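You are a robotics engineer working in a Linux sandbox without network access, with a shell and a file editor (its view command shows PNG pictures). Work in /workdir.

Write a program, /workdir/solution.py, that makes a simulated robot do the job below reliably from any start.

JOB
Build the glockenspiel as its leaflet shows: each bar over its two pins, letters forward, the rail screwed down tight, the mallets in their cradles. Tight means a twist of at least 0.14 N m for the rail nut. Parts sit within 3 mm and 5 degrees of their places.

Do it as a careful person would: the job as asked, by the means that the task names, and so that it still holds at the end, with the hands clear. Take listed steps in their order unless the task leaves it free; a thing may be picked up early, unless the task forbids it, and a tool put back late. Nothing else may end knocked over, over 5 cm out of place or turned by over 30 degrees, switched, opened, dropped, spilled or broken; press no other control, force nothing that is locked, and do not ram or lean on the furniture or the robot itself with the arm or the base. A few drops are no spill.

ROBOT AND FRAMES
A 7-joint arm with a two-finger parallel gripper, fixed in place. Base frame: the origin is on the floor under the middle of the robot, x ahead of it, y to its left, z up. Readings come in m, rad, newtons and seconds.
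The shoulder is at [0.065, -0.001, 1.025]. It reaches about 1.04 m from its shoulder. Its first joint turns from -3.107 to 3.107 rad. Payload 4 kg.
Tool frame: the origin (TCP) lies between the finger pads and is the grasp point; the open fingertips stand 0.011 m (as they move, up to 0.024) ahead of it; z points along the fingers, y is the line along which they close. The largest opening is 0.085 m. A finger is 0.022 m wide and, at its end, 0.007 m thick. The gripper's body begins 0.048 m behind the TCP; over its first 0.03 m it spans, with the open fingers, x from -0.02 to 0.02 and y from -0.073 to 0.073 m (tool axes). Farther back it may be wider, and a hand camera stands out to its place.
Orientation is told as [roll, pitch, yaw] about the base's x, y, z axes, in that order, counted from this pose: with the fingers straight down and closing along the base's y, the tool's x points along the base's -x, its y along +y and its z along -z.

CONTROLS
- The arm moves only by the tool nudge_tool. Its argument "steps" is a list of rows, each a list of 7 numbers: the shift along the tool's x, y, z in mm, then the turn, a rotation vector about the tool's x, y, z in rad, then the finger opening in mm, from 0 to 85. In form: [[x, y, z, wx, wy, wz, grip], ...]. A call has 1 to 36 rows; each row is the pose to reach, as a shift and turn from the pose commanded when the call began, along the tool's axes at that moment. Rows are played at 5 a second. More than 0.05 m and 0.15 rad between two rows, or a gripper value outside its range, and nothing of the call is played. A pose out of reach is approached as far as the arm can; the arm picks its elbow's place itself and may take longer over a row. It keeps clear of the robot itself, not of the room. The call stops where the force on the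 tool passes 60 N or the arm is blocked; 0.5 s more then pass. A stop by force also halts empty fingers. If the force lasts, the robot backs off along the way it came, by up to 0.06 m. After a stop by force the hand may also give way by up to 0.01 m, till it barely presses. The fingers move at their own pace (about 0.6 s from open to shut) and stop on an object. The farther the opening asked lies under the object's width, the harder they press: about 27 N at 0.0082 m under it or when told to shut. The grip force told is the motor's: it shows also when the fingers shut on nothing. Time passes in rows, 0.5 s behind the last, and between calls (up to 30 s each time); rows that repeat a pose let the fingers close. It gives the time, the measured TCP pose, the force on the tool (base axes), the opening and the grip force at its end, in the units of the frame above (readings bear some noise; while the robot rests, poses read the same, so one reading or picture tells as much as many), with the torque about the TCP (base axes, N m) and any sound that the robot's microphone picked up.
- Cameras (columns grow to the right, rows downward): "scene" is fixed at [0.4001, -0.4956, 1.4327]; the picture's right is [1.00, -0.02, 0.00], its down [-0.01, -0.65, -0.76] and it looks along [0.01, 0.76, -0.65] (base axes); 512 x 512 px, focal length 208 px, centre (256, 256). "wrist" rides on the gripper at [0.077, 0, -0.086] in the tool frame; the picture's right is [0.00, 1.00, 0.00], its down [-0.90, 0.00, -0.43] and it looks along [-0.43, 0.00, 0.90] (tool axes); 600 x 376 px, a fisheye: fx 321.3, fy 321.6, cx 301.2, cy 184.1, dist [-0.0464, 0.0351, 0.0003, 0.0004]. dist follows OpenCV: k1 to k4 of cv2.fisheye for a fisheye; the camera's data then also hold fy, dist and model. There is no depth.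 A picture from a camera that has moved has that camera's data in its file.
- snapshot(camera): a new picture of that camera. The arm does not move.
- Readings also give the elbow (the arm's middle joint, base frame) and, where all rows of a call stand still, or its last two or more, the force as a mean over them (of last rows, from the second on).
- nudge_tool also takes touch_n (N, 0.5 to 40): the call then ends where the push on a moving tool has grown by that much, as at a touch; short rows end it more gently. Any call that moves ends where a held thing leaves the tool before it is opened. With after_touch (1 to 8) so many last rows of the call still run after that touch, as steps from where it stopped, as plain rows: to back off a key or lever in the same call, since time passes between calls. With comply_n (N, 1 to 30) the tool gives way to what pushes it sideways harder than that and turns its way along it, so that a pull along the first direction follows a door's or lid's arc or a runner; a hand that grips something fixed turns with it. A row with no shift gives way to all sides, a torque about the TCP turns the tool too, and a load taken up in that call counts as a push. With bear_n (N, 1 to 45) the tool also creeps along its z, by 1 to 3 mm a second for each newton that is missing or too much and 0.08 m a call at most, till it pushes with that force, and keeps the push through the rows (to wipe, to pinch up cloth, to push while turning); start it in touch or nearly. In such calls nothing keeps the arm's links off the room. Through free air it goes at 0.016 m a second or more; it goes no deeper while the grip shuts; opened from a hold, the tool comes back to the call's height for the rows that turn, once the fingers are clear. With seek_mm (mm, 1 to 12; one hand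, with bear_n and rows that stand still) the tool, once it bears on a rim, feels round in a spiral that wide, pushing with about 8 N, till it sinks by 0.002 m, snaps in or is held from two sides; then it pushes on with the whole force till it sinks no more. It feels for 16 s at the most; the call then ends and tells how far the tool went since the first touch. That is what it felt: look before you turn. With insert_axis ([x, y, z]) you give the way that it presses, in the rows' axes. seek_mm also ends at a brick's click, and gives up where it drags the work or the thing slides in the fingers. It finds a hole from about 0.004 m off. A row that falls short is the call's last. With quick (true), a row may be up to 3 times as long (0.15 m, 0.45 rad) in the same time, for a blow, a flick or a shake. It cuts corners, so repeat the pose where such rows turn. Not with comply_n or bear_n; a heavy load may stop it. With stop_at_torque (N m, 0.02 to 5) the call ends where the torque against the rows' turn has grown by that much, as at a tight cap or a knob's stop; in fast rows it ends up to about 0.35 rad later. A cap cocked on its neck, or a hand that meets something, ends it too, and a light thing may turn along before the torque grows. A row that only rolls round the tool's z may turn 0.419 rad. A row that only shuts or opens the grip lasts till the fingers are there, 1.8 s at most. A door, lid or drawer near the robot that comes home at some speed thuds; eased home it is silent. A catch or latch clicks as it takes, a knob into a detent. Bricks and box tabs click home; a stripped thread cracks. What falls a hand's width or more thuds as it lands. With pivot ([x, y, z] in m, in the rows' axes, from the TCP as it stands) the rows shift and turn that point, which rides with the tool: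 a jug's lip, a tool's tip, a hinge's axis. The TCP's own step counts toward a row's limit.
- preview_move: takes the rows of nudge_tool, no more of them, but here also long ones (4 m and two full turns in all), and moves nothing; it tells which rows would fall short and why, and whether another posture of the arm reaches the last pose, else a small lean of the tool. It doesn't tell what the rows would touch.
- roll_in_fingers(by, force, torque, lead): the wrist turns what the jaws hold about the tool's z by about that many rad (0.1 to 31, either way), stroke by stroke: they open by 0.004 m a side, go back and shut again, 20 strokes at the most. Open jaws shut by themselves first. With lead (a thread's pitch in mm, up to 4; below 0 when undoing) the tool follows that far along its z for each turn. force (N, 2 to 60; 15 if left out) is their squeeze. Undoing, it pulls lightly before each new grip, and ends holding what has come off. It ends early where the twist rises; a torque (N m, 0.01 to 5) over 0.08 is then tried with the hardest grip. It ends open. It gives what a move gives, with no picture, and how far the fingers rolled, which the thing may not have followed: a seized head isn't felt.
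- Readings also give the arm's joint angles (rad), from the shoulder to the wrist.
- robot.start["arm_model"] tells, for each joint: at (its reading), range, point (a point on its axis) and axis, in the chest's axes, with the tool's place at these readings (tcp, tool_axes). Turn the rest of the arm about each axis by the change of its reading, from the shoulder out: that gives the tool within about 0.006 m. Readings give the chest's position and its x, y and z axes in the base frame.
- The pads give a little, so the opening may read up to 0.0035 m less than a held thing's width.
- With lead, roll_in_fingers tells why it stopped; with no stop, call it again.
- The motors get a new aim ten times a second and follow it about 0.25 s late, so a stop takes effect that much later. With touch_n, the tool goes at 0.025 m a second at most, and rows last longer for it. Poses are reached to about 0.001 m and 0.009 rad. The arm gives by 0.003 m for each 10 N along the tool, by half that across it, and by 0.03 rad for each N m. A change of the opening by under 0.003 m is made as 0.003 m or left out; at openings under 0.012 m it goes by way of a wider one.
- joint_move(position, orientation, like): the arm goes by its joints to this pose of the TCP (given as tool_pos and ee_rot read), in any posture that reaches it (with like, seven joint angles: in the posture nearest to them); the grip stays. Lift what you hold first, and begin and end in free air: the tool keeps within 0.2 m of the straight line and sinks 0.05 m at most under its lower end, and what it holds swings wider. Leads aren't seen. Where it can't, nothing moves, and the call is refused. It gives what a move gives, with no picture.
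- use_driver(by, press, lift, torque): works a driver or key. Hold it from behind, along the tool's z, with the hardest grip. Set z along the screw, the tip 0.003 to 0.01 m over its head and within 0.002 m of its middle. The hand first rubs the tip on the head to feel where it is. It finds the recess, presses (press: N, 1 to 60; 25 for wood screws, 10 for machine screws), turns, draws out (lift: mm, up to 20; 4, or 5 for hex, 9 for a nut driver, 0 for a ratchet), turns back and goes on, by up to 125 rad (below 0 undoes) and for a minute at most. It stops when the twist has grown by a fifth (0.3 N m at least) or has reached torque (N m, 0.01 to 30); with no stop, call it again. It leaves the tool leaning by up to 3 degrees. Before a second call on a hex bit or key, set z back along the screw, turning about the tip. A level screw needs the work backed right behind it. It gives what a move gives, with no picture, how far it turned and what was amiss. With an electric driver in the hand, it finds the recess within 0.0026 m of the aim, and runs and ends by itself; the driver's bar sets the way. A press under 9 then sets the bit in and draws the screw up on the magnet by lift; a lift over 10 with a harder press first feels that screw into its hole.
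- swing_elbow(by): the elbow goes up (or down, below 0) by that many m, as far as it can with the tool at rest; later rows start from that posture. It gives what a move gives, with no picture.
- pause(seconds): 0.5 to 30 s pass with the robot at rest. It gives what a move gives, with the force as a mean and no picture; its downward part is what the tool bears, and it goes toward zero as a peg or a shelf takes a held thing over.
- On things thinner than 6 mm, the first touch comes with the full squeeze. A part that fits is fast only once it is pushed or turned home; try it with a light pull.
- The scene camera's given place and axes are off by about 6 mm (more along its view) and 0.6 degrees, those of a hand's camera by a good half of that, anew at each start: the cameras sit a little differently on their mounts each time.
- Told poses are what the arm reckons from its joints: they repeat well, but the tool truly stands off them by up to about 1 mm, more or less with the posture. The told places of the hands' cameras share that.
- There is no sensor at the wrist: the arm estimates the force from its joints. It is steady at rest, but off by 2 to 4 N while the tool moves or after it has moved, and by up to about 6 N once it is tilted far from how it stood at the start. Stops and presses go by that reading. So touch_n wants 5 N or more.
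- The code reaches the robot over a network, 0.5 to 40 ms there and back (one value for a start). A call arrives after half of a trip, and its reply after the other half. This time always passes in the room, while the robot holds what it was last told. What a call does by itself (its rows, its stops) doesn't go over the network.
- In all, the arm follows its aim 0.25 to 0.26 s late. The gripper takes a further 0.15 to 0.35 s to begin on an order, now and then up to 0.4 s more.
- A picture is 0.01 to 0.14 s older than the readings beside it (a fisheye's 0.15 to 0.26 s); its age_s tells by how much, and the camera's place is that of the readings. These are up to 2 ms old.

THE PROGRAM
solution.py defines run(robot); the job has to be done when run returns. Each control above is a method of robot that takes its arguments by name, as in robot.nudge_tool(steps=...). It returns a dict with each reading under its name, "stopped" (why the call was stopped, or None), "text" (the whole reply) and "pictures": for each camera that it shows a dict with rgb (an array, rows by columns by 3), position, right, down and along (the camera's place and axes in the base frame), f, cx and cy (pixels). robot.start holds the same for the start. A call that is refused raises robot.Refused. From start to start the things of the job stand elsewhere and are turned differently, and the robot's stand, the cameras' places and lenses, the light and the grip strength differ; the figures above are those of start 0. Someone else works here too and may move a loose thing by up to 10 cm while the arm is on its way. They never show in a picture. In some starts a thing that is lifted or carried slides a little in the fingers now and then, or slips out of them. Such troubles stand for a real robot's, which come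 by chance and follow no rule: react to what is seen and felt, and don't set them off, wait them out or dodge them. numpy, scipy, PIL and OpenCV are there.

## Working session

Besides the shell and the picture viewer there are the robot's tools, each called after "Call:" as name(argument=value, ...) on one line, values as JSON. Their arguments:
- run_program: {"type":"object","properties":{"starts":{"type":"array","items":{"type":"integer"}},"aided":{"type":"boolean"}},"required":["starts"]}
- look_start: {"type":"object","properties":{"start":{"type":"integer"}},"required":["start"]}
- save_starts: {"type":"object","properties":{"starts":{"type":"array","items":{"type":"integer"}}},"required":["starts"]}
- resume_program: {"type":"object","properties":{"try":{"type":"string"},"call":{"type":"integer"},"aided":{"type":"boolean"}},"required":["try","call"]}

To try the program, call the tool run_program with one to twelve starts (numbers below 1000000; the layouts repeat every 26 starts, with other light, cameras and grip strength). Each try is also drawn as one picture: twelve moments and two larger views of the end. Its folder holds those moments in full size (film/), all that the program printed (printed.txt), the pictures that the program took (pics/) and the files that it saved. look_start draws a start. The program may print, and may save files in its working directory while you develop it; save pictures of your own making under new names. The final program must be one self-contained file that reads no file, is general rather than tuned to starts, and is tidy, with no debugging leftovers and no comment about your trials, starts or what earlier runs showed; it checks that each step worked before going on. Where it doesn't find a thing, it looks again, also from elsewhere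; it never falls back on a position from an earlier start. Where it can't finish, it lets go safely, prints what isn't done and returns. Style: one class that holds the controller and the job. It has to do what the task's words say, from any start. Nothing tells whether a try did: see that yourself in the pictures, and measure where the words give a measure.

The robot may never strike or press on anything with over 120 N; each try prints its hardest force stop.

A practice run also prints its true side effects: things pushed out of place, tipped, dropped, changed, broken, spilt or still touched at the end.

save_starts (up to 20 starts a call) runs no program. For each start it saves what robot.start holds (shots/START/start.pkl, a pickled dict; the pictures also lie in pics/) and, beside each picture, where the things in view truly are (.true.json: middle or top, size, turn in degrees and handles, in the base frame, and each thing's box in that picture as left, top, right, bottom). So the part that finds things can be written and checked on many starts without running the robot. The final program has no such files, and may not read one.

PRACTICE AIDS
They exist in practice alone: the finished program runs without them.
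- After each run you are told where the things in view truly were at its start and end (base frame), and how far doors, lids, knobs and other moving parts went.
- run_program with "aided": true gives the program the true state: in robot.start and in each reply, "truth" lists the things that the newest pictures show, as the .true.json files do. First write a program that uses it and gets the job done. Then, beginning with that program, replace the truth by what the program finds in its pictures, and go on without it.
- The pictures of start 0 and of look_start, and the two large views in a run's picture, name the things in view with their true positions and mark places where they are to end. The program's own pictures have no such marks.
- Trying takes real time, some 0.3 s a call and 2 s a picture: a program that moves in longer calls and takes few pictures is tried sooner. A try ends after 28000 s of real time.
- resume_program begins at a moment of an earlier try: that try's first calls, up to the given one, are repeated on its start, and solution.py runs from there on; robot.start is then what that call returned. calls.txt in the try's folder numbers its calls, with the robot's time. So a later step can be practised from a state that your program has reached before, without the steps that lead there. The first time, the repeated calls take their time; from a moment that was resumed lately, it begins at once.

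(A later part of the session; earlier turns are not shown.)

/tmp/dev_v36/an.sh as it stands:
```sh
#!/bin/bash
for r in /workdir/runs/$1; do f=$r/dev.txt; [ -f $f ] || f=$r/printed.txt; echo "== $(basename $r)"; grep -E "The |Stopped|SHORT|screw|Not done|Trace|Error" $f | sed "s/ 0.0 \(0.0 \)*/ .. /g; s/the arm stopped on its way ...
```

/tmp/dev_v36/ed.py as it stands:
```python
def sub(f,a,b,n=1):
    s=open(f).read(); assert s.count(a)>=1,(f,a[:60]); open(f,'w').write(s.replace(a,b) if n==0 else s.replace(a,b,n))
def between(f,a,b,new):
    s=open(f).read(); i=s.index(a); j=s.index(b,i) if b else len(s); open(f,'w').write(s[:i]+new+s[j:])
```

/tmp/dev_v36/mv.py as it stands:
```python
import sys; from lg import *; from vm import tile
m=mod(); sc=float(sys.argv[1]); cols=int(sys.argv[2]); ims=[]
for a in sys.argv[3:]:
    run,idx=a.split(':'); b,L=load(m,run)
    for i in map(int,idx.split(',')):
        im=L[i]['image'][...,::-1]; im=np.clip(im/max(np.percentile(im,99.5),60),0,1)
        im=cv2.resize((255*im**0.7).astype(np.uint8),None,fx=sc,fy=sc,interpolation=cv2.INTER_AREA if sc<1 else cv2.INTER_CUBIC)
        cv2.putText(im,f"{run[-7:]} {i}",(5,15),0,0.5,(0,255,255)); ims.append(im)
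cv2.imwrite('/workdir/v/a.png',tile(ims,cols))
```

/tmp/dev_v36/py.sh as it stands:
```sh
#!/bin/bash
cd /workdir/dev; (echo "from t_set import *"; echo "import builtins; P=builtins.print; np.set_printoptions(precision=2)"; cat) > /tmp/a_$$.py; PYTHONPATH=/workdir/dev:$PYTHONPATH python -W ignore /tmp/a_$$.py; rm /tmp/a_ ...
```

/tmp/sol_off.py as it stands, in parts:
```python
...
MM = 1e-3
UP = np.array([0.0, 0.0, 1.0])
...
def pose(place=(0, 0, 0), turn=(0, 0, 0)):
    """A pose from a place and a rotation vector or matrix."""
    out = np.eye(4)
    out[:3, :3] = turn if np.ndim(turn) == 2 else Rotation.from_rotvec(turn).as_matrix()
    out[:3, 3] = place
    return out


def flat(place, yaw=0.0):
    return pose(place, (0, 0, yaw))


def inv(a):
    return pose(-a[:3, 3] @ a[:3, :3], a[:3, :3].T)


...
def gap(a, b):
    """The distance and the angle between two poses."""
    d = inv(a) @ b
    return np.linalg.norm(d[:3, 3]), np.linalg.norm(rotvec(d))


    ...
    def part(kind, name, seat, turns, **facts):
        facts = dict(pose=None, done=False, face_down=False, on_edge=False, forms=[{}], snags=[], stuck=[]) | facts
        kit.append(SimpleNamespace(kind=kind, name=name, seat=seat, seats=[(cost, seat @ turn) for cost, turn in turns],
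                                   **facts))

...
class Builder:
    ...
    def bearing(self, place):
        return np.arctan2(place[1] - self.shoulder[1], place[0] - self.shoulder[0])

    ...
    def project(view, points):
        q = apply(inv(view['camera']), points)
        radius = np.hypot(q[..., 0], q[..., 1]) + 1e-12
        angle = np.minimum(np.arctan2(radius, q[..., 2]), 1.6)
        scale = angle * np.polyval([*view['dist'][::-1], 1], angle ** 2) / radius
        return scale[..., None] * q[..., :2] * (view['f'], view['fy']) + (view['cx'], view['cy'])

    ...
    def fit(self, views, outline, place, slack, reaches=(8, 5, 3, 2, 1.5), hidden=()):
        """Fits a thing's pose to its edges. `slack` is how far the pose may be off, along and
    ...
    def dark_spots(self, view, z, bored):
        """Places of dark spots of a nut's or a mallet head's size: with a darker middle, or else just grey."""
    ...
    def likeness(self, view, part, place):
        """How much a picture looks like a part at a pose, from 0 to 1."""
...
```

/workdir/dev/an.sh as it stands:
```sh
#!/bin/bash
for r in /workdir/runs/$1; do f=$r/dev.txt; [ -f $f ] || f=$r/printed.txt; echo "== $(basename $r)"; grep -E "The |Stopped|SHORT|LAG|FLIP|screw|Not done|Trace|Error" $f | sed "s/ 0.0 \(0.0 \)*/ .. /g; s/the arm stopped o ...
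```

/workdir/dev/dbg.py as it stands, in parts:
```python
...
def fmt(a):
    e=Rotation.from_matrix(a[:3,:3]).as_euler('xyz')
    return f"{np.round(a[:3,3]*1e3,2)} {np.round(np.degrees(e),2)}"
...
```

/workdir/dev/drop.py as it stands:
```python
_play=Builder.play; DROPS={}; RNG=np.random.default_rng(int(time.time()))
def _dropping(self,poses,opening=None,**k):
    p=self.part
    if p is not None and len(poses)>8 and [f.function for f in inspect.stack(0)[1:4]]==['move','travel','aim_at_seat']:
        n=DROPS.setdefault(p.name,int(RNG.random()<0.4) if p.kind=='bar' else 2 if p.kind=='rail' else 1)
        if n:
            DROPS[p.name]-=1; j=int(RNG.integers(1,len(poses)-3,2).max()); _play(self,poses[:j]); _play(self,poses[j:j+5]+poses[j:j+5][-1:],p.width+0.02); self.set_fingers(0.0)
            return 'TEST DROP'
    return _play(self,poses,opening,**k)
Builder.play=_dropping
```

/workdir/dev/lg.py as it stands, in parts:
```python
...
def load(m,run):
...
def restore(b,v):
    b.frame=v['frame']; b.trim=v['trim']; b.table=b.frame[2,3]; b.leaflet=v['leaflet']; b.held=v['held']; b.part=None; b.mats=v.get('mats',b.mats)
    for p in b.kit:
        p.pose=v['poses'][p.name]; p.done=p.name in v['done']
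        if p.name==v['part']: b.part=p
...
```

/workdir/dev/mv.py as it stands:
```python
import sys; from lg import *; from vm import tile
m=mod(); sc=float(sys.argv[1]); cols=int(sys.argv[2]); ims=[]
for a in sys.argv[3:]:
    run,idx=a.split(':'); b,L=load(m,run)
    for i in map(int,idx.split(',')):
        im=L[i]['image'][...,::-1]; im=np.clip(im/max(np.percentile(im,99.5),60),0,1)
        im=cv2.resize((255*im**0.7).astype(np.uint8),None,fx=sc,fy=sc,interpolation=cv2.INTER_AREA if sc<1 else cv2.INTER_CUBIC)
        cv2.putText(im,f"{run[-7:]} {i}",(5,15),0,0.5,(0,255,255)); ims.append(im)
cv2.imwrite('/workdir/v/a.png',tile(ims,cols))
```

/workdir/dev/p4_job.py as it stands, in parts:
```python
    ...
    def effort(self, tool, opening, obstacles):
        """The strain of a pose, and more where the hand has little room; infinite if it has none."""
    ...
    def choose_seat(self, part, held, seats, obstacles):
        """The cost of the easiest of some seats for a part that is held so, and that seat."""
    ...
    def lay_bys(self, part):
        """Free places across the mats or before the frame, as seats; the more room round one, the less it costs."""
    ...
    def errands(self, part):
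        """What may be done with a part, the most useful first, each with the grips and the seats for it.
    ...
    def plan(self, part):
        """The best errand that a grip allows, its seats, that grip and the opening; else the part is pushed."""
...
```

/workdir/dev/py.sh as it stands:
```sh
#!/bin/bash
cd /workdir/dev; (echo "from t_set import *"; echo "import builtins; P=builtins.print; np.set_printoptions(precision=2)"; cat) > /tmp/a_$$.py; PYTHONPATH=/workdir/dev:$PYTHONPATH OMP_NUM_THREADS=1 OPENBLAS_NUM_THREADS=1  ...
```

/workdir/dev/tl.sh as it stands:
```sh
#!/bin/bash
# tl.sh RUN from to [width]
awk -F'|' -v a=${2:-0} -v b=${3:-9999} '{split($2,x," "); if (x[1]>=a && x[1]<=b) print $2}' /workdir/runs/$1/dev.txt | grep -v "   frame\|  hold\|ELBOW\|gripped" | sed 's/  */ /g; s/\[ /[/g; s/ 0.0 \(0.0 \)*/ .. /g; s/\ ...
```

```bash
cd /workdir/dev; python - <<'E'
from ed import *
between('p4_job.py',"    def errands","    def slides",'''    def errands(self, part):
        """What may be done with a part, the most useful first, each with the grips and the seats for it.
        What lies askew is laid on a free spot, and what lies the wrong way up is turned over there."""
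        if not part.face_down and not part.on_edge:
            yield self.put, part.grips, [(cost + 0.15 * gap(part.pose, self.frame @ seat)[1], seat)
                                         for cost, seat in part.seats]
        grips, spots = part.grips, self.lay_bys(part)
        if part.kind == 'mallet':
            grips, spots = grips + part.turning, [(cost, spot) for cost, spot in spots if spot[0, 0] > 0]
        elif part.kind == 'nut' and (part.on_edge or part.face_down):
            tip = pose(turn=(0, -1.05, 0)) if part.on_edge else pose(5 * MM * UP, (0, 1.35, 0))
            stands = [(cost, spot @ flat((0, 0, 0), yaw) @ tip) for (cost, spot), yaw in product(spots, (0, np.pi / 2))]
            if part.on_edge:
                yield self.roll_over, grips, stands
            for side in (1.4, -1.4, 1.0, -1.0, 2.0, -2.0) if part.face_down else ():
                part.pose = flat(part.pose[:3, 3], self.bearing(part.pose[:3, 3]) + side)
                yield self.roll_over, part.turning, stands
        elif part.on_edge:
            yield self.roll_over, grips, [(cost, spot @ pose(turn=(roll, 0, 0)))
                                          for (cost, spot), roll in product(spots, (-0.7, 0.7))]
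        elif part.face_down:
            obstacles, foot = self.obstacles(part), pose((part.length / 2, 0, 0))
            stands = [(cost + 4 * angle, spot @ foot @ pose(turn=(0, angle, 0)) @ inv(foot) @ pose(turn=np.pi * axis))
                      for (cost, spot), angle, axis in product(spots, (1.2, 1.3, 1.4), np.eye(3)[:2])]
            turning = [(self.choose_seat(part, inv(grip), stands, obstacles)[0], grip) for _, grip in part.turning]
            yield self.tip_over, turning, stands
            spots = [(cost + min(extra + self.effort(self.frame @ spot @ grip, part.width + 11 * MM, obstacles)
                                 for extra, grip in turning), spot) for cost, spot in spots]
        roll = np.arctan2(part.pose[2, 1], part.pose[2, 2])
        upright = pose(turn=(-roll, 0, 0)) @ pose(-0.8 * part.half[1] * abs(np.sin(roll)) * UP)
        yield (self.lay_down, [(cost, upright @ grip) for cost, grip in grips],
               [(cost, spot @ inv(upright)) for cost, spot in spots])

''')
E
./mk.sh p4_job.py dbg.py drop.py; ./py.sh <<'E'
m.print=lambda *a:None
b,L=load(m,'049_start49'); restore(b,L[56]); dry(b); p=b.kit[8]
p.pose=b.frame@pose(np.array([7.77,-1.38,44.78])*MM,Rotation.from_euler('xyz',[-27.6,0,154.6],degrees=True).as_matrix())
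errand,seats,grip,opening=b.plan(p); P(errand.__name__,fmt(grip),opening,fmt(inv(b.frame)@p.pose@grip),fmt(b.choose_seat(p,inv(grip),seats,b.obstacles(p))[1]))
E
./py.sh < t_roll.txt | cut -c1-200 | head -5
```

```text
lay_down [-78.    -8.61  16.47] [152.4   0.  180. ] 0.031000000000000003 [ 78.23 -34.84  63.36] [180.    0.  -25.4] [  20.   -150.      7.34] [-27.6   0.  180. ]
046_start63 roll(1.1,0.3,0.9) roll(0.3,0.8,1.5) put | roll(0.9,0.5,1.2) roll(0.6,0.5,1.2) put |
046_start51 roll(0.9,0.5,1.2) roll(0.9,0.2,0.8) put | roll(0.9,0.5,1.2) roll(0.9,0.2,0.8) put |
046_start49 roll(0.9,0.5,1.2) roll(0.9,0.2,0.8) put | roll(0.9,0.5,1.2) roll(0.9,0.2,0.8) put |
046_start48 roll(1.0,0.4,1.0) lay_(0.0,0.0,0.8) roll(0.5,0.6,1.4) put | roll(0.9,0.5,1.1) lay_(0.0,0.0,0.8) roll(0.5,0.6,1.4) put |
046_start47 roll(1.0,0.4,1.1) roll(0.6,0.5,1.2) put | roll(0.9,0.5,1.2) roll(0.6,0.5,1.2) put |
```

Call:
run_program(starts=[38,39,40,45,50,53], aided=true)

```text
start 38: the program ran to its end; ended at 329 s after 208 calls; force stops 0; side effects: none; picture: runs/050_start38/film.png
truly, at the start (base frame, m): glockenspiel frame middle [0.587, 0.164, 0.756], turned -43.0 degrees; tone bar middle [0.363, 0.321, 0.742], turned -45.0 degrees; tone bar middle [0.797, -0.16, 0.742], turned -47.0 degrees; tone bar middle [0.691, -0.046, 0.742], turned -47.0 degrees; tone bar middle [0.289, 0.395, 0.742], turned -45.0 degrees; tone bar middle [0.727, -0.084, 0.742], turned -47.0 degrees; tone bar middle [0.399, 0.285, 0.742], turned -45.0 degrees; tone bar middle [0.762, -0.122, 0.742], turned -47.0 degrees; tone bar middle [0.326, 0.358, 0.742], turned -45.0 degrees; keeper rail middle [0.482, 0.057, 0.729], turned -48.0 degrees; mallet middle [0.475, 0.465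, 0.744], turned -45.0 degrees; mallet middle [0.88, 0.017, 0.744], turned -47.0 degrees; rail nut middle [0.536, 0.525, 0.731], turned 53.0 degrees; parts rest middle [0.387, 0.382, 0.738], turned -45.0 degrees; c six piano key middle [0.121, 0.57, 0.794], turned to -0.0 degrees (shut 0.0, open 3.0); b five piano key middle [0.099, 0.578, 0.794], turned to -0.0 degrees (shut 0.0, open 3.0)
truly, at the end (base frame, m): glockenspiel frame middle [0.587, 0.164, 0.756], turned -43.0 degrees; tone bar middle [0.526, 0.258, 0.759], turned -43.0 degrees; tone bar middle [0.408, 0.43, 0.742], turned -161.0 degrees; tone bar middle [0.691, -0.046, 0.742], turned -47.0 degrees; tone bar middle [0.289, 0.395, 0.742], turned -45.0 degrees; tone bar middle [0.727, -0.084, 0.742], turned -47.0 degrees; tone bar middle [0.399, 0.285, 0.742], turned -45.0 degrees; tone bar middle [0.762, -0.122, 0.742], turned -47.0 degrees; tone bar middle [0.326, 0.358, 0.742], turned -45.0 degrees; keeper rail middle [0.482, 0.057, 0.729], turned -48.0 degrees; mallet middle [0.475, 0.465, 0.744], turned -45.0 degrees; mallet middle [0.88, 0.017, 0.744], turned -47.0 degrees; parts rest middle [0.387, 0.382, 0.738], turned -45.0 degrees; c six piano key middle [0.121, 0.57, 0.794], turned to -0.0 degrees (shut 0.0, open 3.0); b five piano key middle [0.099, 0.578, 0.794], turned to -0.0 degrees (shut 0.0, open 3.0); a five piano key middle [0.082, 0.596, 0.794], turned to -0.0 degrees (shut 0.0, open 3.0)
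truly, parts that move: c six piano key turns from 0 (shut) to 3 (open) degrees: -0 at the start, -0 to -0 on the way, -0 at the end; b five piano key turns from 0 (shut) to 3 (open) degrees: -0 at the start, -0 to -0 on the way, -0 at the end; a sharp five piano key turns from 0 (shut) to 3 (open) degrees: -0 at the start, -0 to -0 on the way, -0 at the end; g sharp five piano key turns from 0 (shut) to 3 (open) degrees: -0 at the start, -0 to -0 on the way, -0 at the end; a five piano key turns from 0 (shut) to 3 (open) degrees: -0 at the start, -0 to -0 on the way, -0 at the end
left ['orange bar', 'yellow bar', 'green bar', 'teal bar', 'blue bar', 'purple bar', 'pink bar', 'rail', 'left nut', 'right nut', 'rear mallet', 'front mallet']

start 39: the program ran to its end; ended at 1247 s after 743 calls; force stops 0; side effects: none; picture: runs/050_start39/film.png
truly, at the start (base frame, m): glockenspiel frame middle [0.581, 0.23, 0.756], turned -48.0 degrees; tone bar middle [0.31, 0.354, 0.742], turned -45.0 degrees; tone bar middle [0.778, -0.122, 0.742], turned -37.0 degrees; tone bar middle [0.653, -0.029, 0.742], turned -37.0 degrees; tone bar middle [0.237, 0.428, 0.742], turned -45.0 degrees; tone bar middle [0.694, -0.06, 0.742], turned -37.0 degrees; tone bar middle [0.347, 0.317, 0.742], turned -45.0 degrees; tone bar middle [0.736, -0.091, 0.742], turned -37.0 degrees; tone bar middle [0.274, 0.391, 0.742], turned -45.0 degrees; keeper rail middle [0.434, 0.083, 0.729], turned -50.0 degrees; mallet middle [0.422, 0.498, 0.744], turned -45.0 degrees; mallet middle [0.826, 0.067, 0.744], turned -37.0 degrees; rail nut middle [0.465, 0.549, 0.731], turned -92.0 degrees; rail nut middle [0.976, 0.057, 0.731], turned -172.0 degrees; parts rest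 middle [0.335, 0.415, 0.738], turned -45.0 degrees; glockenspiel leaflet middle [0.746, 0.396, 0.858], turned -46.0 degrees
truly, at the end (base frame, m): glockenspiel frame middle [0.581, 0.23, 0.756], turned -48.0 degrees; tone bar middle [0.528, 0.329, 0.759], turned -48.0 degrees; tone bar middle [0.551, 0.307, 0.759], turned -48.0 degrees; tone bar middle [0.573, 0.285, 0.759], turned -48.0 degrees; tone bar middle [0.595, 0.263, 0.759], turned -48.0 degrees; tone bar middle [0.616, 0.242, 0.759], turned -48.0 degrees; tone bar middle [0.639, 0.22, 0.759], turned -48.0 degrees; tone bar middle [0.66, 0.198, 0.759], turned -48.0 degrees; tone bar middle [0.681, 0.175, 0.759], turned -48.0 degrees; keeper rail middle [0.631, 0.275, 0.772], turned -48.0 degrees; mallet middle [0.422, 0.498, 0.744], turned -45.0 degrees; mallet middle [0.826, 0.066, 0.744], turned -36.0 degrees; rail nut middle [0.533, 0.384, 0.782], turned -104.0 degrees; rail nut middle [0.77, 0.129, 0.74], turned -10.0 degrees; glockenspiel leaflet middle [0.746, 0.396, 0.858], turned -46.0 degrees; parts rest middle [0.751, -0.028, 0.738], turned -37.0 degrees
truly, parts that move: a sharp five piano key turns from 0 (shut) to 3 (open) degrees: -0 at the start, -0 to -0 on the way, -0 at the end; b five piano key turns from 0 (shut) to 3 (open) degrees: -0 at the start, -0 to -0 on the way, -0 at the end; c six piano key turns from 0 (shut) to 3 (open) degrees: -0 at the start, -0 to -0 on the way, -0 at the end; c five piano key turns from 0 (shut) to 3 (open) degrees: -0 at the start, -0 to -0 on the way, -0 at the end; a sharp four piano key turns from 0 (shut) to 3 (open) degrees: -0 at the start, -0 to -0 on the way, -0 at the end; a five piano key turns from 0 (shut) to 3 (open) degrees: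 -0 at the start, -0 to -0 on the way, -0 at the end
left ['right nut', 'rear mallet', 'front mallet']

start 40: the program ran to its end; ended at 2027 s after 1191 calls; force stops 0; side effects: none; picture: runs/050_start40/film.png
truly, at the start (base frame, m): glockenspiel frame middle [0.482, 0.36, 0.756], turned -46.0 degrees; tone bar middle [0.25, 0.497, 0.742], turned -43.0 degrees; tone bar middle [0.711, 0.039, 0.742], turned -42.0 degrees; tone bar middle [0.595, 0.143, 0.742], turned -42.0 degrees; tone bar middle [0.173, 0.567, 0.742], turned -43.0 degrees; tone bar middle [0.634, 0.108, 0.742], turned -42.0 degrees; tone bar middle [0.288, 0.461, 0.742], turned -43.0 degrees; tone bar middle [0.673, 0.074, 0.742], turned -42.0 degrees; tone bar middle [0.212, 0.532, 0.742], turned -43.0 degrees; keeper rail middle [0.387, 0.248, 0.729], turned -41.0 degrees; mallet middle [0.356, 0.644, 0.744], turned -43.0 degrees; mallet middle [0.776, 0.223, 0.744], turned -42.0 degrees; rail nut middle [0.369, 0.525, 0.736], turned 1.0 degrees; rail nut middle [0.497, 0.076, 0.731], turned -43.0 degrees; parts rest middle [0.271, 0.558, 0.738], turned -43.0 degrees
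truly, at the end (base frame, m): glockenspiel frame middle [0.481, 0.359, 0.756], turned -46.0 degrees; tone bar middle [0.425, 0.456, 0.759], turned -46.0 degrees; tone bar middle [0.448, 0.435, 0.759], turned -46.0 degrees; tone bar middle [0.471, 0.414, 0.759], turned -46.0 degrees; tone bar middle [0.493, 0.393, 0.759], turned -46.0 degrees; tone bar middle [0.516, 0.372, 0.759], turned -46.0 degrees; tone bar middle [0.539, 0.351, 0.759], turned -46.0 degrees; tone bar middle [0.562, 0.329, 0.759], turned -46.0 degrees; tone bar middle [0.584, 0.307, 0.759], turned -46.0 degrees; keeper rail middle [0.53, 0.406, 0.772], turned -46.0 degrees; mallet middle [0.416, 0.294, 0.751], turned -46.0 degrees; mallet middle [0.443, 0.304, 0.751], turned -46.0 degrees; rail nut middle [0.429, 0.512, 0.782], turned -20.0 degrees; rail nut middle [0.631, 0.301, 0.782], turned -47.0 degrees; parts rest middle [0.272, 0.559, 0.738], turned -43.0 degrees; parts rest middle [0.694, 0.136, 0.738], turned -42.0 degrees
truly, parts that move: a sharp five piano key turns from 0 (shut) to 3 (open) degrees: -0 at the start, -0 to -0 on the way, -0 at the end; b five piano key turns from 0 (shut) to 3 (open) degrees: -0 at the start, -0 to -0 on the way, -0 at the end; c six piano key turns from 0 (shut) to 3 (open) degrees: -0 at the start, -0 to -0 on the way, -0 at the end
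left []

start 45: the program ran to its end; ended at 1894 s after 1122 calls; force stops 0; side effects: none; picture: runs/050_start45/film.png
truly, at the start (base frame, m): glockenspiel frame middle [0.559, 0.28, 0.756], turned -45.0 degrees; tone bar middle [0.29, 0.402, 0.742], turned -41.0 degrees; tone bar middle [0.731, -0.059, 0.742], turned -45.0 degrees; tone bar middle [0.62, 0.05, 0.742], turned -45.0 degrees; tone bar middle [0.211, 0.47, 0.742], turned -41.0 degrees; tone bar middle [0.657, 0.014, 0.742], turned -45.0 degrees; tone bar middle [0.329, 0.368, 0.742], turned -41.0 degrees; tone bar middle [0.694, -0.023, 0.742], turned -45.0 degrees; tone bar middle [0.25, 0.436, 0.742], turned -41.0 degrees; keeper rail middle [0.421, 0.079, 0.729], turned 136.0 degrees; mallet middle [0.391, 0.553, 0.744], turned -41.0 degrees; mallet middle [0.805, 0.122, 0.744], turned -45.0 degrees; rail nut middle [0.396, 0.148, 0.731], turned -91.0 degrees; rail nut middle [0.873, 0.211, 0.731], turned -42.0 degrees; parts rest middle [0.717, 0.038, 0.738], turned -45.0 degrees
truly, at the end (base frame, m): glockenspiel frame middle [0.557, 0.28, 0.756], turned -44.0 degrees; tone bar middle [0.498, 0.375, 0.759], turned -44.0 degrees; tone bar middle [0.522, 0.355, 0.759], turned -44.0 degrees; tone bar middle [0.546, 0.336, 0.759], turned -44.0 degrees; tone bar middle [0.569, 0.314, 0.759], turned -44.0 degrees; tone bar middle [0.592, 0.294, 0.759], turned -44.0 degrees; tone bar middle [0.616, 0.274, 0.759], turned -44.0 degrees; tone bar middle [0.638, 0.253, 0.759], turned -44.0 degrees; tone bar middle [0.662, 0.232, 0.759], turned -44.0 degrees; keeper rail middle [0.604, 0.329, 0.772], turned 135.0 degrees; mallet middle [0.496, 0.212, 0.751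], turned -45.0 degrees; mallet middle [0.515, 0.231, 0.751], turned -44.0 degrees; rail nut middle [0.5, 0.431, 0.782], turned -49.0 degrees; rail nut middle [0.709, 0.226, 0.782], turned -43.0 degrees; parts rest middle [0.717, 0.038, 0.738], turned -45.0 degrees; glockenspiel leaflet middle [0.743, 0.423, 0.858], turned -43.0 degrees
truly, parts that move: c six piano key turns from 0 (shut) to 3 (open) degrees: -0 at the start, -0 to -0 on the way, -0 at the end; a sharp five piano key turns from 0 (shut) to 3 (open) degrees: -0 at the start, -0 to -0 on the way, -0 at the end; g sharp five piano key turns from 0 (shut) to 3 (open) degrees: -0 at the start, -0 to -0 on the way, -0 at the end; b five piano key turns from 0 (shut) to 3 (open) degrees: -0 at the start, -0 to -0 on the way, -0 at the end
left []

start 50: the program ran to its end; ended at 2507 s after 1552 calls; force stops 0; side effects: none; picture: runs/050_start50/film.png
truly, at the start (base frame, m): glockenspiel frame middle [0.591, 0.456, 0.756], turned -48.0 degrees; tone bar middle [0.291, 0.537, 0.742], turned -44.0 degrees; tone bar middle [0.803, 0.112, 0.742], turned -44.0 degrees; tone bar middle [0.69, 0.22, 0.742], turned -44.0 degrees; tone bar middle [0.216, 0.61, 0.742], turned -44.0 degrees; tone bar middle [0.727, 0.184, 0.742], turned -44.0 degrees; tone bar middle [0.329, 0.501, 0.742], turned -44.0 degrees; tone bar middle [0.765, 0.148, 0.742], turned -44.0 degrees; tone bar middle [0.254, 0.573, 0.742], turned -44.0 degrees; keeper rail middle [0.472, 0.305, 0.729], turned -51.0 degrees; mallet middle [0.4, 0.683, 0.744], turned -44.0 degrees; mallet middle [0.874, 0.294, 0.744], turned -44.0 degrees; rail nut middle [0.449, 0.368, 0.731], turned -1.0 degrees;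 rail nut middle [0.591, 0.139, 0.731], turned 59.0 degrees
truly, at the end (base frame, m): glockenspiel frame middle [0.57, 0.458, 0.756], turned -51.0 degrees; tone bar middle [0.523, 0.559, 0.759], turned -50.0 degrees; tone bar middle [0.544, 0.535, 0.759], turned -51.0 degrees; tone bar middle [0.565, 0.513, 0.759], turned -51.0 degrees; tone bar middle [0.586, 0.49, 0.759], turned -50.0 degrees; tone bar middle [0.606, 0.467, 0.759], turned -51.0 degrees; tone bar middle [0.627, 0.445, 0.759], turned -51.0 degrees; tone bar middle [0.649, 0.422, 0.759], turned -51.0 degrees; tone bar middle [0.669, 0.398, 0.759], turned -50.0 degrees; keeper rail middle [0.622, 0.501, 0.772], turned -51.0 degrees; mallet middle [0.445, 0.564, 0.756], turned -49.0 degrees; mallet middle [0.522, 0.414, 0.751], turned -51.0 degrees; rail nut middle [0.53, 0.614, 0.782], turned 14.0 degrees; rail nut middle [0.715, 0.388, 0.782], turned 56.0 degrees; parts rest middle [0.314, 0.599, 0.738], turned -44.0 degrees; glockenspiel leaflet middle [0.73, 0.639, 0.858], turned -45.0 degrees
truly, parts that move: c six piano key turns from 0 (shut) to 3 (open) degrees: -0 at the start, -0 to -0 on the way, -0 at the end; a sharp five piano key turns from 0 (shut) to 3 (open) degrees: -0 at the start, -0 to -0 on the way, -0 at the end; b five piano key turns from 0 (shut) to 3 (open) degrees: -0 at the start, -0 to -0 on the way, -0 at the end
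left ['front mallet']

start 53: the program ran to its end; ended at 645 s after 400 calls; force stops 0; side effects: none; picture: runs/050_start53/film.png
truly, at the start (base frame, m): glockenspiel frame middle [0.561, 0.367, 0.756], turned -46.0 degrees; tone bar middle [0.317, 0.499, 0.742], turned -45.0 degrees; tone bar middle [0.767, 0.063, 0.742], turned -46.0 degrees; tone bar middle [0.659, 0.176, 0.742], turned -46.0 degrees; tone bar middle [0.243, 0.572, 0.742], turned -45.0 degrees; tone bar middle [0.695, 0.138, 0.742], turned -46.0 degrees; tone bar middle [0.354, 0.462, 0.742], turned -45.0 degrees; tone bar middle [0.731, 0.1, 0.742], turned -46.0 degrees; tone bar middle [0.28, 0.535, 0.742], turned -45.0 degrees; keeper rail middle [0.451, 0.254, 0.729], turned -45.0 degrees; mallet middle [0.427, 0.643, 0.744], turned -45.0 degrees; mallet middle [0.846, 0.241, 0.744], turned -46.0 degrees; rail nut middle [0.341, 0.308, 0.731], turned -34.0 degrees; rail nut middle [0.501, 0.235, 0.731], turned -133.0 degrees; parts rest middle [0.34, 0.56, 0.738], turned -45.0 degrees; c six piano key middle [0.086, 0.747, 0.794], turned to -0.0 degrees (shut 0.0, open 3.0)
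truly, at the end (base frame, m): glockenspiel frame middle [0.561, 0.367, 0.756], turned -46.0 degrees; tone bar middle [0.505, 0.463, 0.759], turned -46.0 degrees; tone bar middle [0.528, 0.442, 0.759], turned -47.0 degrees; tone bar middle [0.552, 0.422, 0.759], turned -47.0 degrees; tone bar middle [0.574, 0.4, 0.759], turned -46.0 degrees; tone bar middle [0.596, 0.379, 0.759], turned -46.0 degrees; tone bar middle [0.619, 0.358, 0.759], turned -46.0 degrees; tone bar middle [0.642, 0.336, 0.759], turned -47.0 degrees; tone bar middle [0.664, 0.314, 0.759], turned -47.0 degrees; keeper rail middle [0.643, 0.342, 0.766], turned -47.0 degrees; mallet middle [0.427, 0.643, 0.744], turned -45.0 degrees; mallet middle [0.846, 0.241, 0.744], turned -46.0 degrees; rail nut middle [0.341, 0.308, 0.731], turned -34.0 degrees; rail nut middle [0.501, 0.235, 0.731], turned -133.0 degrees; parts rest middle [0.757, 0.161, 0.738], turned -46.0 degrees; glockenspiel leaflet middle [0.749, 0.554, 0.858], turned -45.0 degrees
truly, parts that move: c six piano key turns from 0 (shut) to 3 (open) degrees: -0 at the start, -0 to -0 on the way, -0 at the end; b five piano key turns from 0 (shut) to 3 (open) degrees: -0 at the start, -0 to -0 on the way, -0 at the end
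left ['rail', 'left nut', 'right nut', 'rear mallet', 'front mallet']
```

```bash
cd /workdir/dev; ./an.sh '050_*' 100 | grep -v "screw" | sed 's/: TEST DROP./ v/; s/^[0-9]*|//; s/The //' | tr '\n' ';' | sed 's/==/\n/g'
```

```text
 050_start38;17 red bar v;28 orange bar v;81 Stopped: the orange bar is not to be seen.;81 Not done: orange bar, yellow bar, green bar, teal bar, blue bar, purple bar, pink bar, rail, ;
 050_start39;33 teal bar v;44 blue bar v;66 rail: it is not where it was.;73 rail v;98 left nut v;117 right nut v;145 right nut: there was no room for the fingers.;145 LAG [0.0068 0.    ] [ 0.3   1.02  0.19  0.95 -0.09  0.89 -0.27];145 SHORT [0.0071 0.    ] [ 0.3   1.02  0.19  0.96 -0.09  0.89 -0.27] 0.655 [];206 Stopped: the right nut is not to be seen.;206 Not done: right nut, rear mallet, front mallet.;
 050_start40;17 red bar: stopped in row 5: the held thing left the tool;21 red bar v;33 orange bar v;40 orange bar: stopped in row 5: the held thing left the tool;67 teal bar v;88 blue bar v;110 rail v;117 rail: it is not where it was.;125 rail v;154 right nut v;161 right nut: no clear way for the hand.;190 rear mallet v;200 front mallet v;229 front mallet: the fingers did not close on it.;233 front mallet: there was no room for the fingers.;262 glockenspiel is built.;
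 050_start45;33 teal bar v;44 blue bar v;62 rail v;72 rail: it is not where it was.;116 left nut v;128 left nut: it slides over the thread this way up.;160 right nut v;172 right nut: it slides over the thread this way up.;177 right nut: it is not where it was.;211 rear mallet v;227 front mallet v;245 glockenspiel is built.;
 050_start50;35 yellow bar v;50 teal bar v;61 blue bar v;77 purple bar v;80 purple bar: there was no room for the fingers.;88 LAG [0.0096 0.006 ] [ 0.48  1.1  -0.26  0.91  0.25  0.86  0.03];88 SHORT [0.0095 0.0074] [ 0.48  1.1  -0.26  0.91  0.24  0.85  0.03] 0.66 [];88 purple bar: there was no room for the fingers.;88 LAG [0.0096 0.0081] [ 0.48  1.07 -0.27  0.88  0.24  0.92  0.04];88 SHORT [0.0094 0.0081] [ 0.48  1.07 -0.27  0.88  0.24  0.92  0.04] 0.666 [];92 purple bar: there was no room for the fingers.;96 LAG [0.0102 0.0067] [ 0.58  1.07 -0.01  0.94 -0.04  0.83  0.18];96 SHORT [0.0099 0.0073] [ 0.58  1.07 -0.02  0.94 -0.04  0.83  0.18] 0.656 [];96 purple bar: there was no room for the fingers.;96 LAG [0.0097 0.0103] [ 0.58  1.03 -0.02  0.92 -0.04  0.89  0.18];96 SHORT [0.0098 0.0103] [ 0.58  1.03 -0.02  0.92 -0.04  0.89  0.18] 0.661 [];100 purple bar: there was no room for the fingers.;117 pink bar v;131 rail v;148 rail: there was no room for the fingers.;152 LAG [0.0066 0.0174] [ 0.61  1.02 -0.2   1.08  0.24  0.74 -0.11];152 SHORT [0.0066 0.0174] [ 0.61  1.02 -0.2   1.08  0.24  0.74 -0.11] 0.629 [];152 rail: there was no room for the fingers.;152 LAG [0.011 0.016] [ 0.61  0.99 -0.21  1.06  0.23  0.82 -0.1 ];152 SHORT [0.011 0.016] [ 0.61  0.99 -0.21  1.06  0.23  0.82 -0.1 ] 0.636 [];156 rail: there was no room for the fingers.;186 left nut v;205 right nut v;217 right nut: the stroke ended early: stopped in row 4: the held thing left the tool;221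 LAG [0.0076 0.0116] [ 0.76  1.15  0.31  0.8   0.09  0.91 -0.94];221 SHORT [0.0089 0.0173] [ 0.76  1.15  0.31  0.8   0.09  0.91 -0.95] 0.681 [];221 right nut: the stroke ended early: fell short.;229 rear mallet v;236 front mallet: it is not where it was.;240 front mallet v;249 front mallet: it does not lie well in the fingers.;327 Stopped: the front mallet could not be fitted.;327 Not done: front mallet.;
 050_start53;29 green bar: stopped in row 8: the held thing left the tool;44 blue bar v;62 rail v;68 rail: there was no room for the fingers.;73 rail: it is not where it was.;138 Stopped: the rail could not be fitted.;138 Not done: rail, left nut, right nut, rear mallet, front mallet.;
```

```bash
cd /workdir/dev; ./tl.sh 050_start38 28 81 120; echo; ./tl.sh 050_start39 117 206 120; echo; ./tl.sh 050_start50 229 266 130; echo;  ./tl.sh 050_start53 62 90 130; python mv.py 0.75 4 050_start38:29,30,31,32 050_start39:118,120,143,145 050_start50:241,243,251,253 050_start53:63,65,67,75
```

```text
28 orange bar seen put [376 -89 17 ] [0 0 86] 1.0 tool [376 -89 73] [179 -16 86] 0.038000000000000006
28 The orange bar: TEST DROP.
31 orange bar examined [-36 15 40] [29 -0.32 88] [0.41 0.96 0.96]
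34 orange bar examined [-35 15 39] [-29 0.03 -91] [0.96]
35 orange bar seen lay_down [-36 15 39] [-29 0.02 -91] 0.72 tool [-35 30 87] [179 0. 88] 0.038000000000000006
35 laid t 185 tool [-327 72 32] [179 0. 164] F [-0.8, 1.3, 4.9] T [-0.11, -0.48, 0.11] w 0.0051 21 []
39 orange bar examined [-313 64 1.02] [65 0.95 -16 ] [0.53 0.41 0.45]
65 orange bar examined [-238 -257 2.5 ] [0. 0. 125] [0.09 0.13 0.38]
68 orange bar examined [189 -230 33] [58 9.19 173] [0.04 0. 0. ]
81 orange bar examined [-459 -255 24] [1.65 -10 83] [0.34 0.34 0.45]
81 Stopped: the orange bar is not to be seen.
81 Not done: orange bar, yellow bar, green bar, teal bar, blue bar, purple bar, pink bar, rail, left nut, right nut, rea

117 right nut seen put [392 180 6. ] [0 0. 48] 0.96 tool [385 171 56] [179 -44 44] 0.035
117 The right nut: TEST DROP.
120 right nut examined [85 57 3.15] [-1.63 4.3 47] [0. 0.26 0. ]
126 right nut examined [186 66 33] [1.08 1.81 -168] [0. 0.31 0.29]
139 right nut examined [1.93 48 18 ] [0 0. 48] [0. 0.07 0. ]
142 right nut examined [61 58 6.67] [22 -5.02 46] [0.27 0.28 0. ]
145 right nut examined [193 69 16 ] [0. 0. 110] [0.69]
145 slides [(1.5, True, [9.0, 19]), (1.5, True, [-7.0, 20]), (1.6, True, [20, 7.0])]
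145 The right nut: there was no room for the fingers.
145 LAG [0.0068 0. ] [0.3 1.02 0.19 0.95 -0.09 0.89 -0.27]
145 SHORT [0.0071 0. ] [0.3 1.02 0.19 0.96 -0.09 0.89 -0.27] 0.655 []
149 right nut examined [201 88 3.69] [-0.15 0.87 124 ] [0.]
155 right nut examined [91 49 18 ] [0. 0 48] [0. 0.3 0. ]
158 right nut examined [32 51 22] [-40 -39 63] [0. 0. 0.32]
171 right nut examined [149 -283 25] [-2.34 0.15 140] [0. 0.22 0.29]
174 right nut examined [134 -249 11 ] [0. 0. 87] [0. 0.35 0.39]
187 right nut examined [-450 -137 11 ] [0 0. 124] [0.13 0.19 0.15]
190 right nut examined [-454 -241 11 ] [0. 0. 91] [0.29 0.41 0.17]
203 right nut examined [62 59 19] [27 -23 42] [0.23 0.2 0. ]
206 right nut examined [-3. 60 23] [34 -24 40] [0. 0.26 0.15]
206 Stopped: the right nut is not to be seen.
206 Not done: right nut, rear mallet, front mallet.

229 rear mallet seen put [315 134 19 ] [0. 0. 7.] 0.99 tool [355 124 68] [-144 -11 -1.16] 0.02
229 The rear mallet: TEST DROP.
232 rear mallet examined [-0.06 -65 28] [0 1.28 -0.24] [0.93]
235 sits rear mallet 3 [-0.41 0.31 2.06] [0 0.63 -0.15] 0.84
236 front mallet seen put [-290 8.25 19 ] [0 0. 6.85] 0.45 tool [-244 8.9 67] [-162 -0.4 6.88] 0.02
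236 The front mallet: it is not where it was.
239 front mallet examined [-295 7.31 19 ] [0 0. 6.87] [0.81]
240 front mallet seen put [-296 7.95 19 ] [0. 0. 6.81] 0.89 tool [-255 6.71 68] [-162 -0.11 6.76] 0.02
240 The front mallet: TEST DROP.
244 front mallet examined [-163 -32 33] [0 -12 3.42] [0.05 0.91 0.85]
247 front mallet examined [-162 -32 31] [0. -12 3.35] [0.95]
248 front mallet seen put [-162 -32 31] [-0.02 -12 3.45] 0.99 tool [-166 -34 81] [-171 -12 3.23] 0.02
249 The front mallet: it does not lie well in the fingers.
253 front mallet examined [-163 -33 31] [0. -12 3.16] [0.95]
254 front mallet seen put [-162 -33 32] [-0.04 -12 3.33] 0.99 tool [-166 -37 81] [-171 -12 3.14] 0.02
255 The front mallet: it does not lie well in the fingers.
259 front mallet examined [-163 -32 31] [0. -12 2.94] [0.95]
260 front mallet seen put [-162 -32 31] [-0.02 -12 3.05] 1.0 tool [-166 -35 80] [-171 -12 3.17] 0.02
261 The front mallet: it does not lie well in the fingers.
265 front mallet examined [-163 -31 30] [0 -12 2.81] [0.95]
266 front mallet seen put [-163 -32 31] [-0.03 -12 2.96] 1.0 tool [-167 -34 80] [-171 -12 2.69] 0.02

62 rail seen put [5.23 -156 4. ] [0. 0 -178] 1.0 tool [-72 -159 58] [-179 0. -178] 0.031000000000000003
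62 The rail: TEST DROP.
65 rail examined [1.23 44 39] [1.63 -0.2 -179] [0.23 0.66 0.66]
68 rail examined [1.7 44 39] [-0.82 0.06 -179] [0.79]
68 slides [(1.0, False, [81, 0.0]), (1.0, False, [-81, -0.0]), (1.3, True, [-15, -15]), (1.3, True, [0.0, -21]), (1.3, True, [15, 
68 The rail: there was no room for the fingers.
72 rail examined [75 42 39] [-0.95 0.14 179] [0.96]
73 rail seen put [74 42 39] [-0.95 0.13 179] 0.27 tool [167 40 94] [-179 -8.88 -0.72] 0.031000000000000003
73 The rail: it is not where it was.
77 rail examined [75 42 40] [-1.38 0.12 179] [0.96]
78 rail seen put [74 41 40] [-1.38 0.12 179] 0.22 tool [166 41 95] [-178 -9.11 -0.72] 0.031000000000000003
78 The rail: it is not where it was.
82 rail examined [74 42 40] [-1.26 0.06 179] [0.96]
83 rail seen put [74 42 40] [-1.26 0.06 179] 0.24 tool [166 41 95] [-178 -8.71 -0.54] 0.031000000000000003
83 The rail: it is not where it was.
87 rail examined [74 42 40] [-1.3 0.28 179] [0.96]
88 rail seen put [74 42 40] [-1.3 0.28 179] 0.25 tool [166 41 95] [-178 -8.88 -0.72] 0.031000000000000003
88 The rail: it is not where it was.
```

View /workdir/v/a.png

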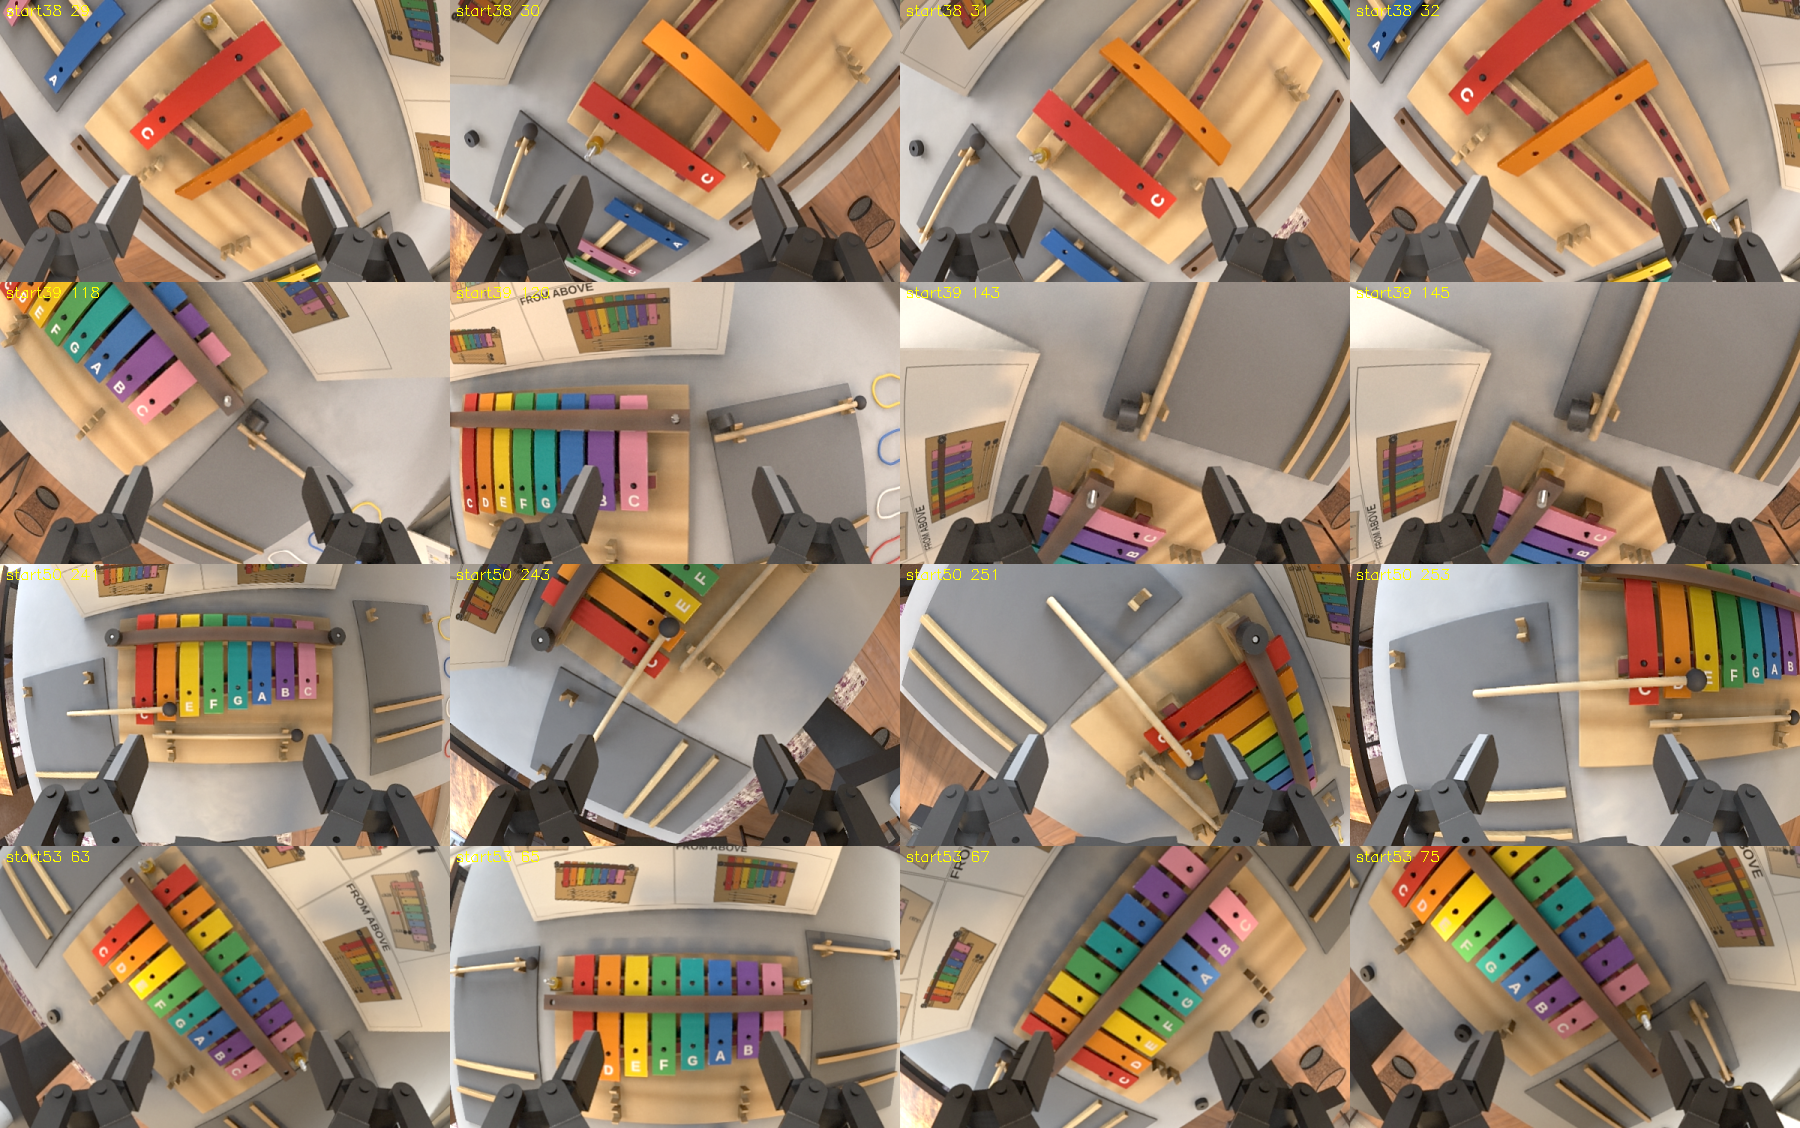

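```bash
cd /workdir/dev; ./py.sh <<'E'
m.print=lambda *a:None
b,L=load(m,'050_start39'); restore(b,L[149]); p=b.kit[10]; vars(p).update(p.forms[1])
T=[t for v in L[147:150] for t in v['truth'] if 'nut' in t['name'] and t['centre'][2]<0.75][-1]; P({k:T[k] for k in T if k!='box'})
c=np.array(T['centre']); ims=[]
for v in L[143:146]+L[147:150]:
    u=b.project(v,c); im=(255*(np.clip(v['image'][...,::-1],0,255)/255)**0.6).astype(np.uint8)
    ims.append(cv2.resize(cv2.getRectSubPix(im,(90,90),tuple(map(float,u))),(300,300),interpolation=cv2.INTER_CUBIC))
    P([ (k,np.round((s-c)[:2]*1e3)) for k,s in enumerate(b.dark_spots(v,c[2],False)) if np.linalg.norm(s-c)<0.02], [round(b.likeness(v,p,b.fit([v],p.outline,flat(c,y),(4,4,0,0,0,300),(6,4,2))[0]),2) for y in np.arange(6)*np.pi/6])
cv2.imwrite('/workdir/v/a.png',np.hstack(ims))
E
```

```text
{'name': 'rail nut', 'centre': [0.77, 0.129, 0.74], 'size': [0.02, 0.02, 0.012], 'yaw': -10.0, 'tilt': 90, 'foot_top_z': [0.726, 0.755]}
[(0, array([-1., -2.]))] [0.0, 0.0, 0.0, 0.0, 0.0, 0.0]
[(1, array([-1., -1.]))] [0.0, 0.0, 0.0, 0.0, 0.0, 0.0]
[(1, array([-1., -1.]))] [0.0, 0.0, 0.0, 0.0, 0.0, 0.0]
[(2, array([6., 5.]))] [0.0, 0.0, 0.03, 0.57, 0.0, 0.0]
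[(1, array([5., 6.])), (2, array([ 3., -8.]))] [0.0, 0.0, 0.71, 0.49, 0.0, 0.0]
[(0, array([-4.,  7.]))] [0.0, 0.0, 0.14, 0.14, 0.0, 0.0]
```

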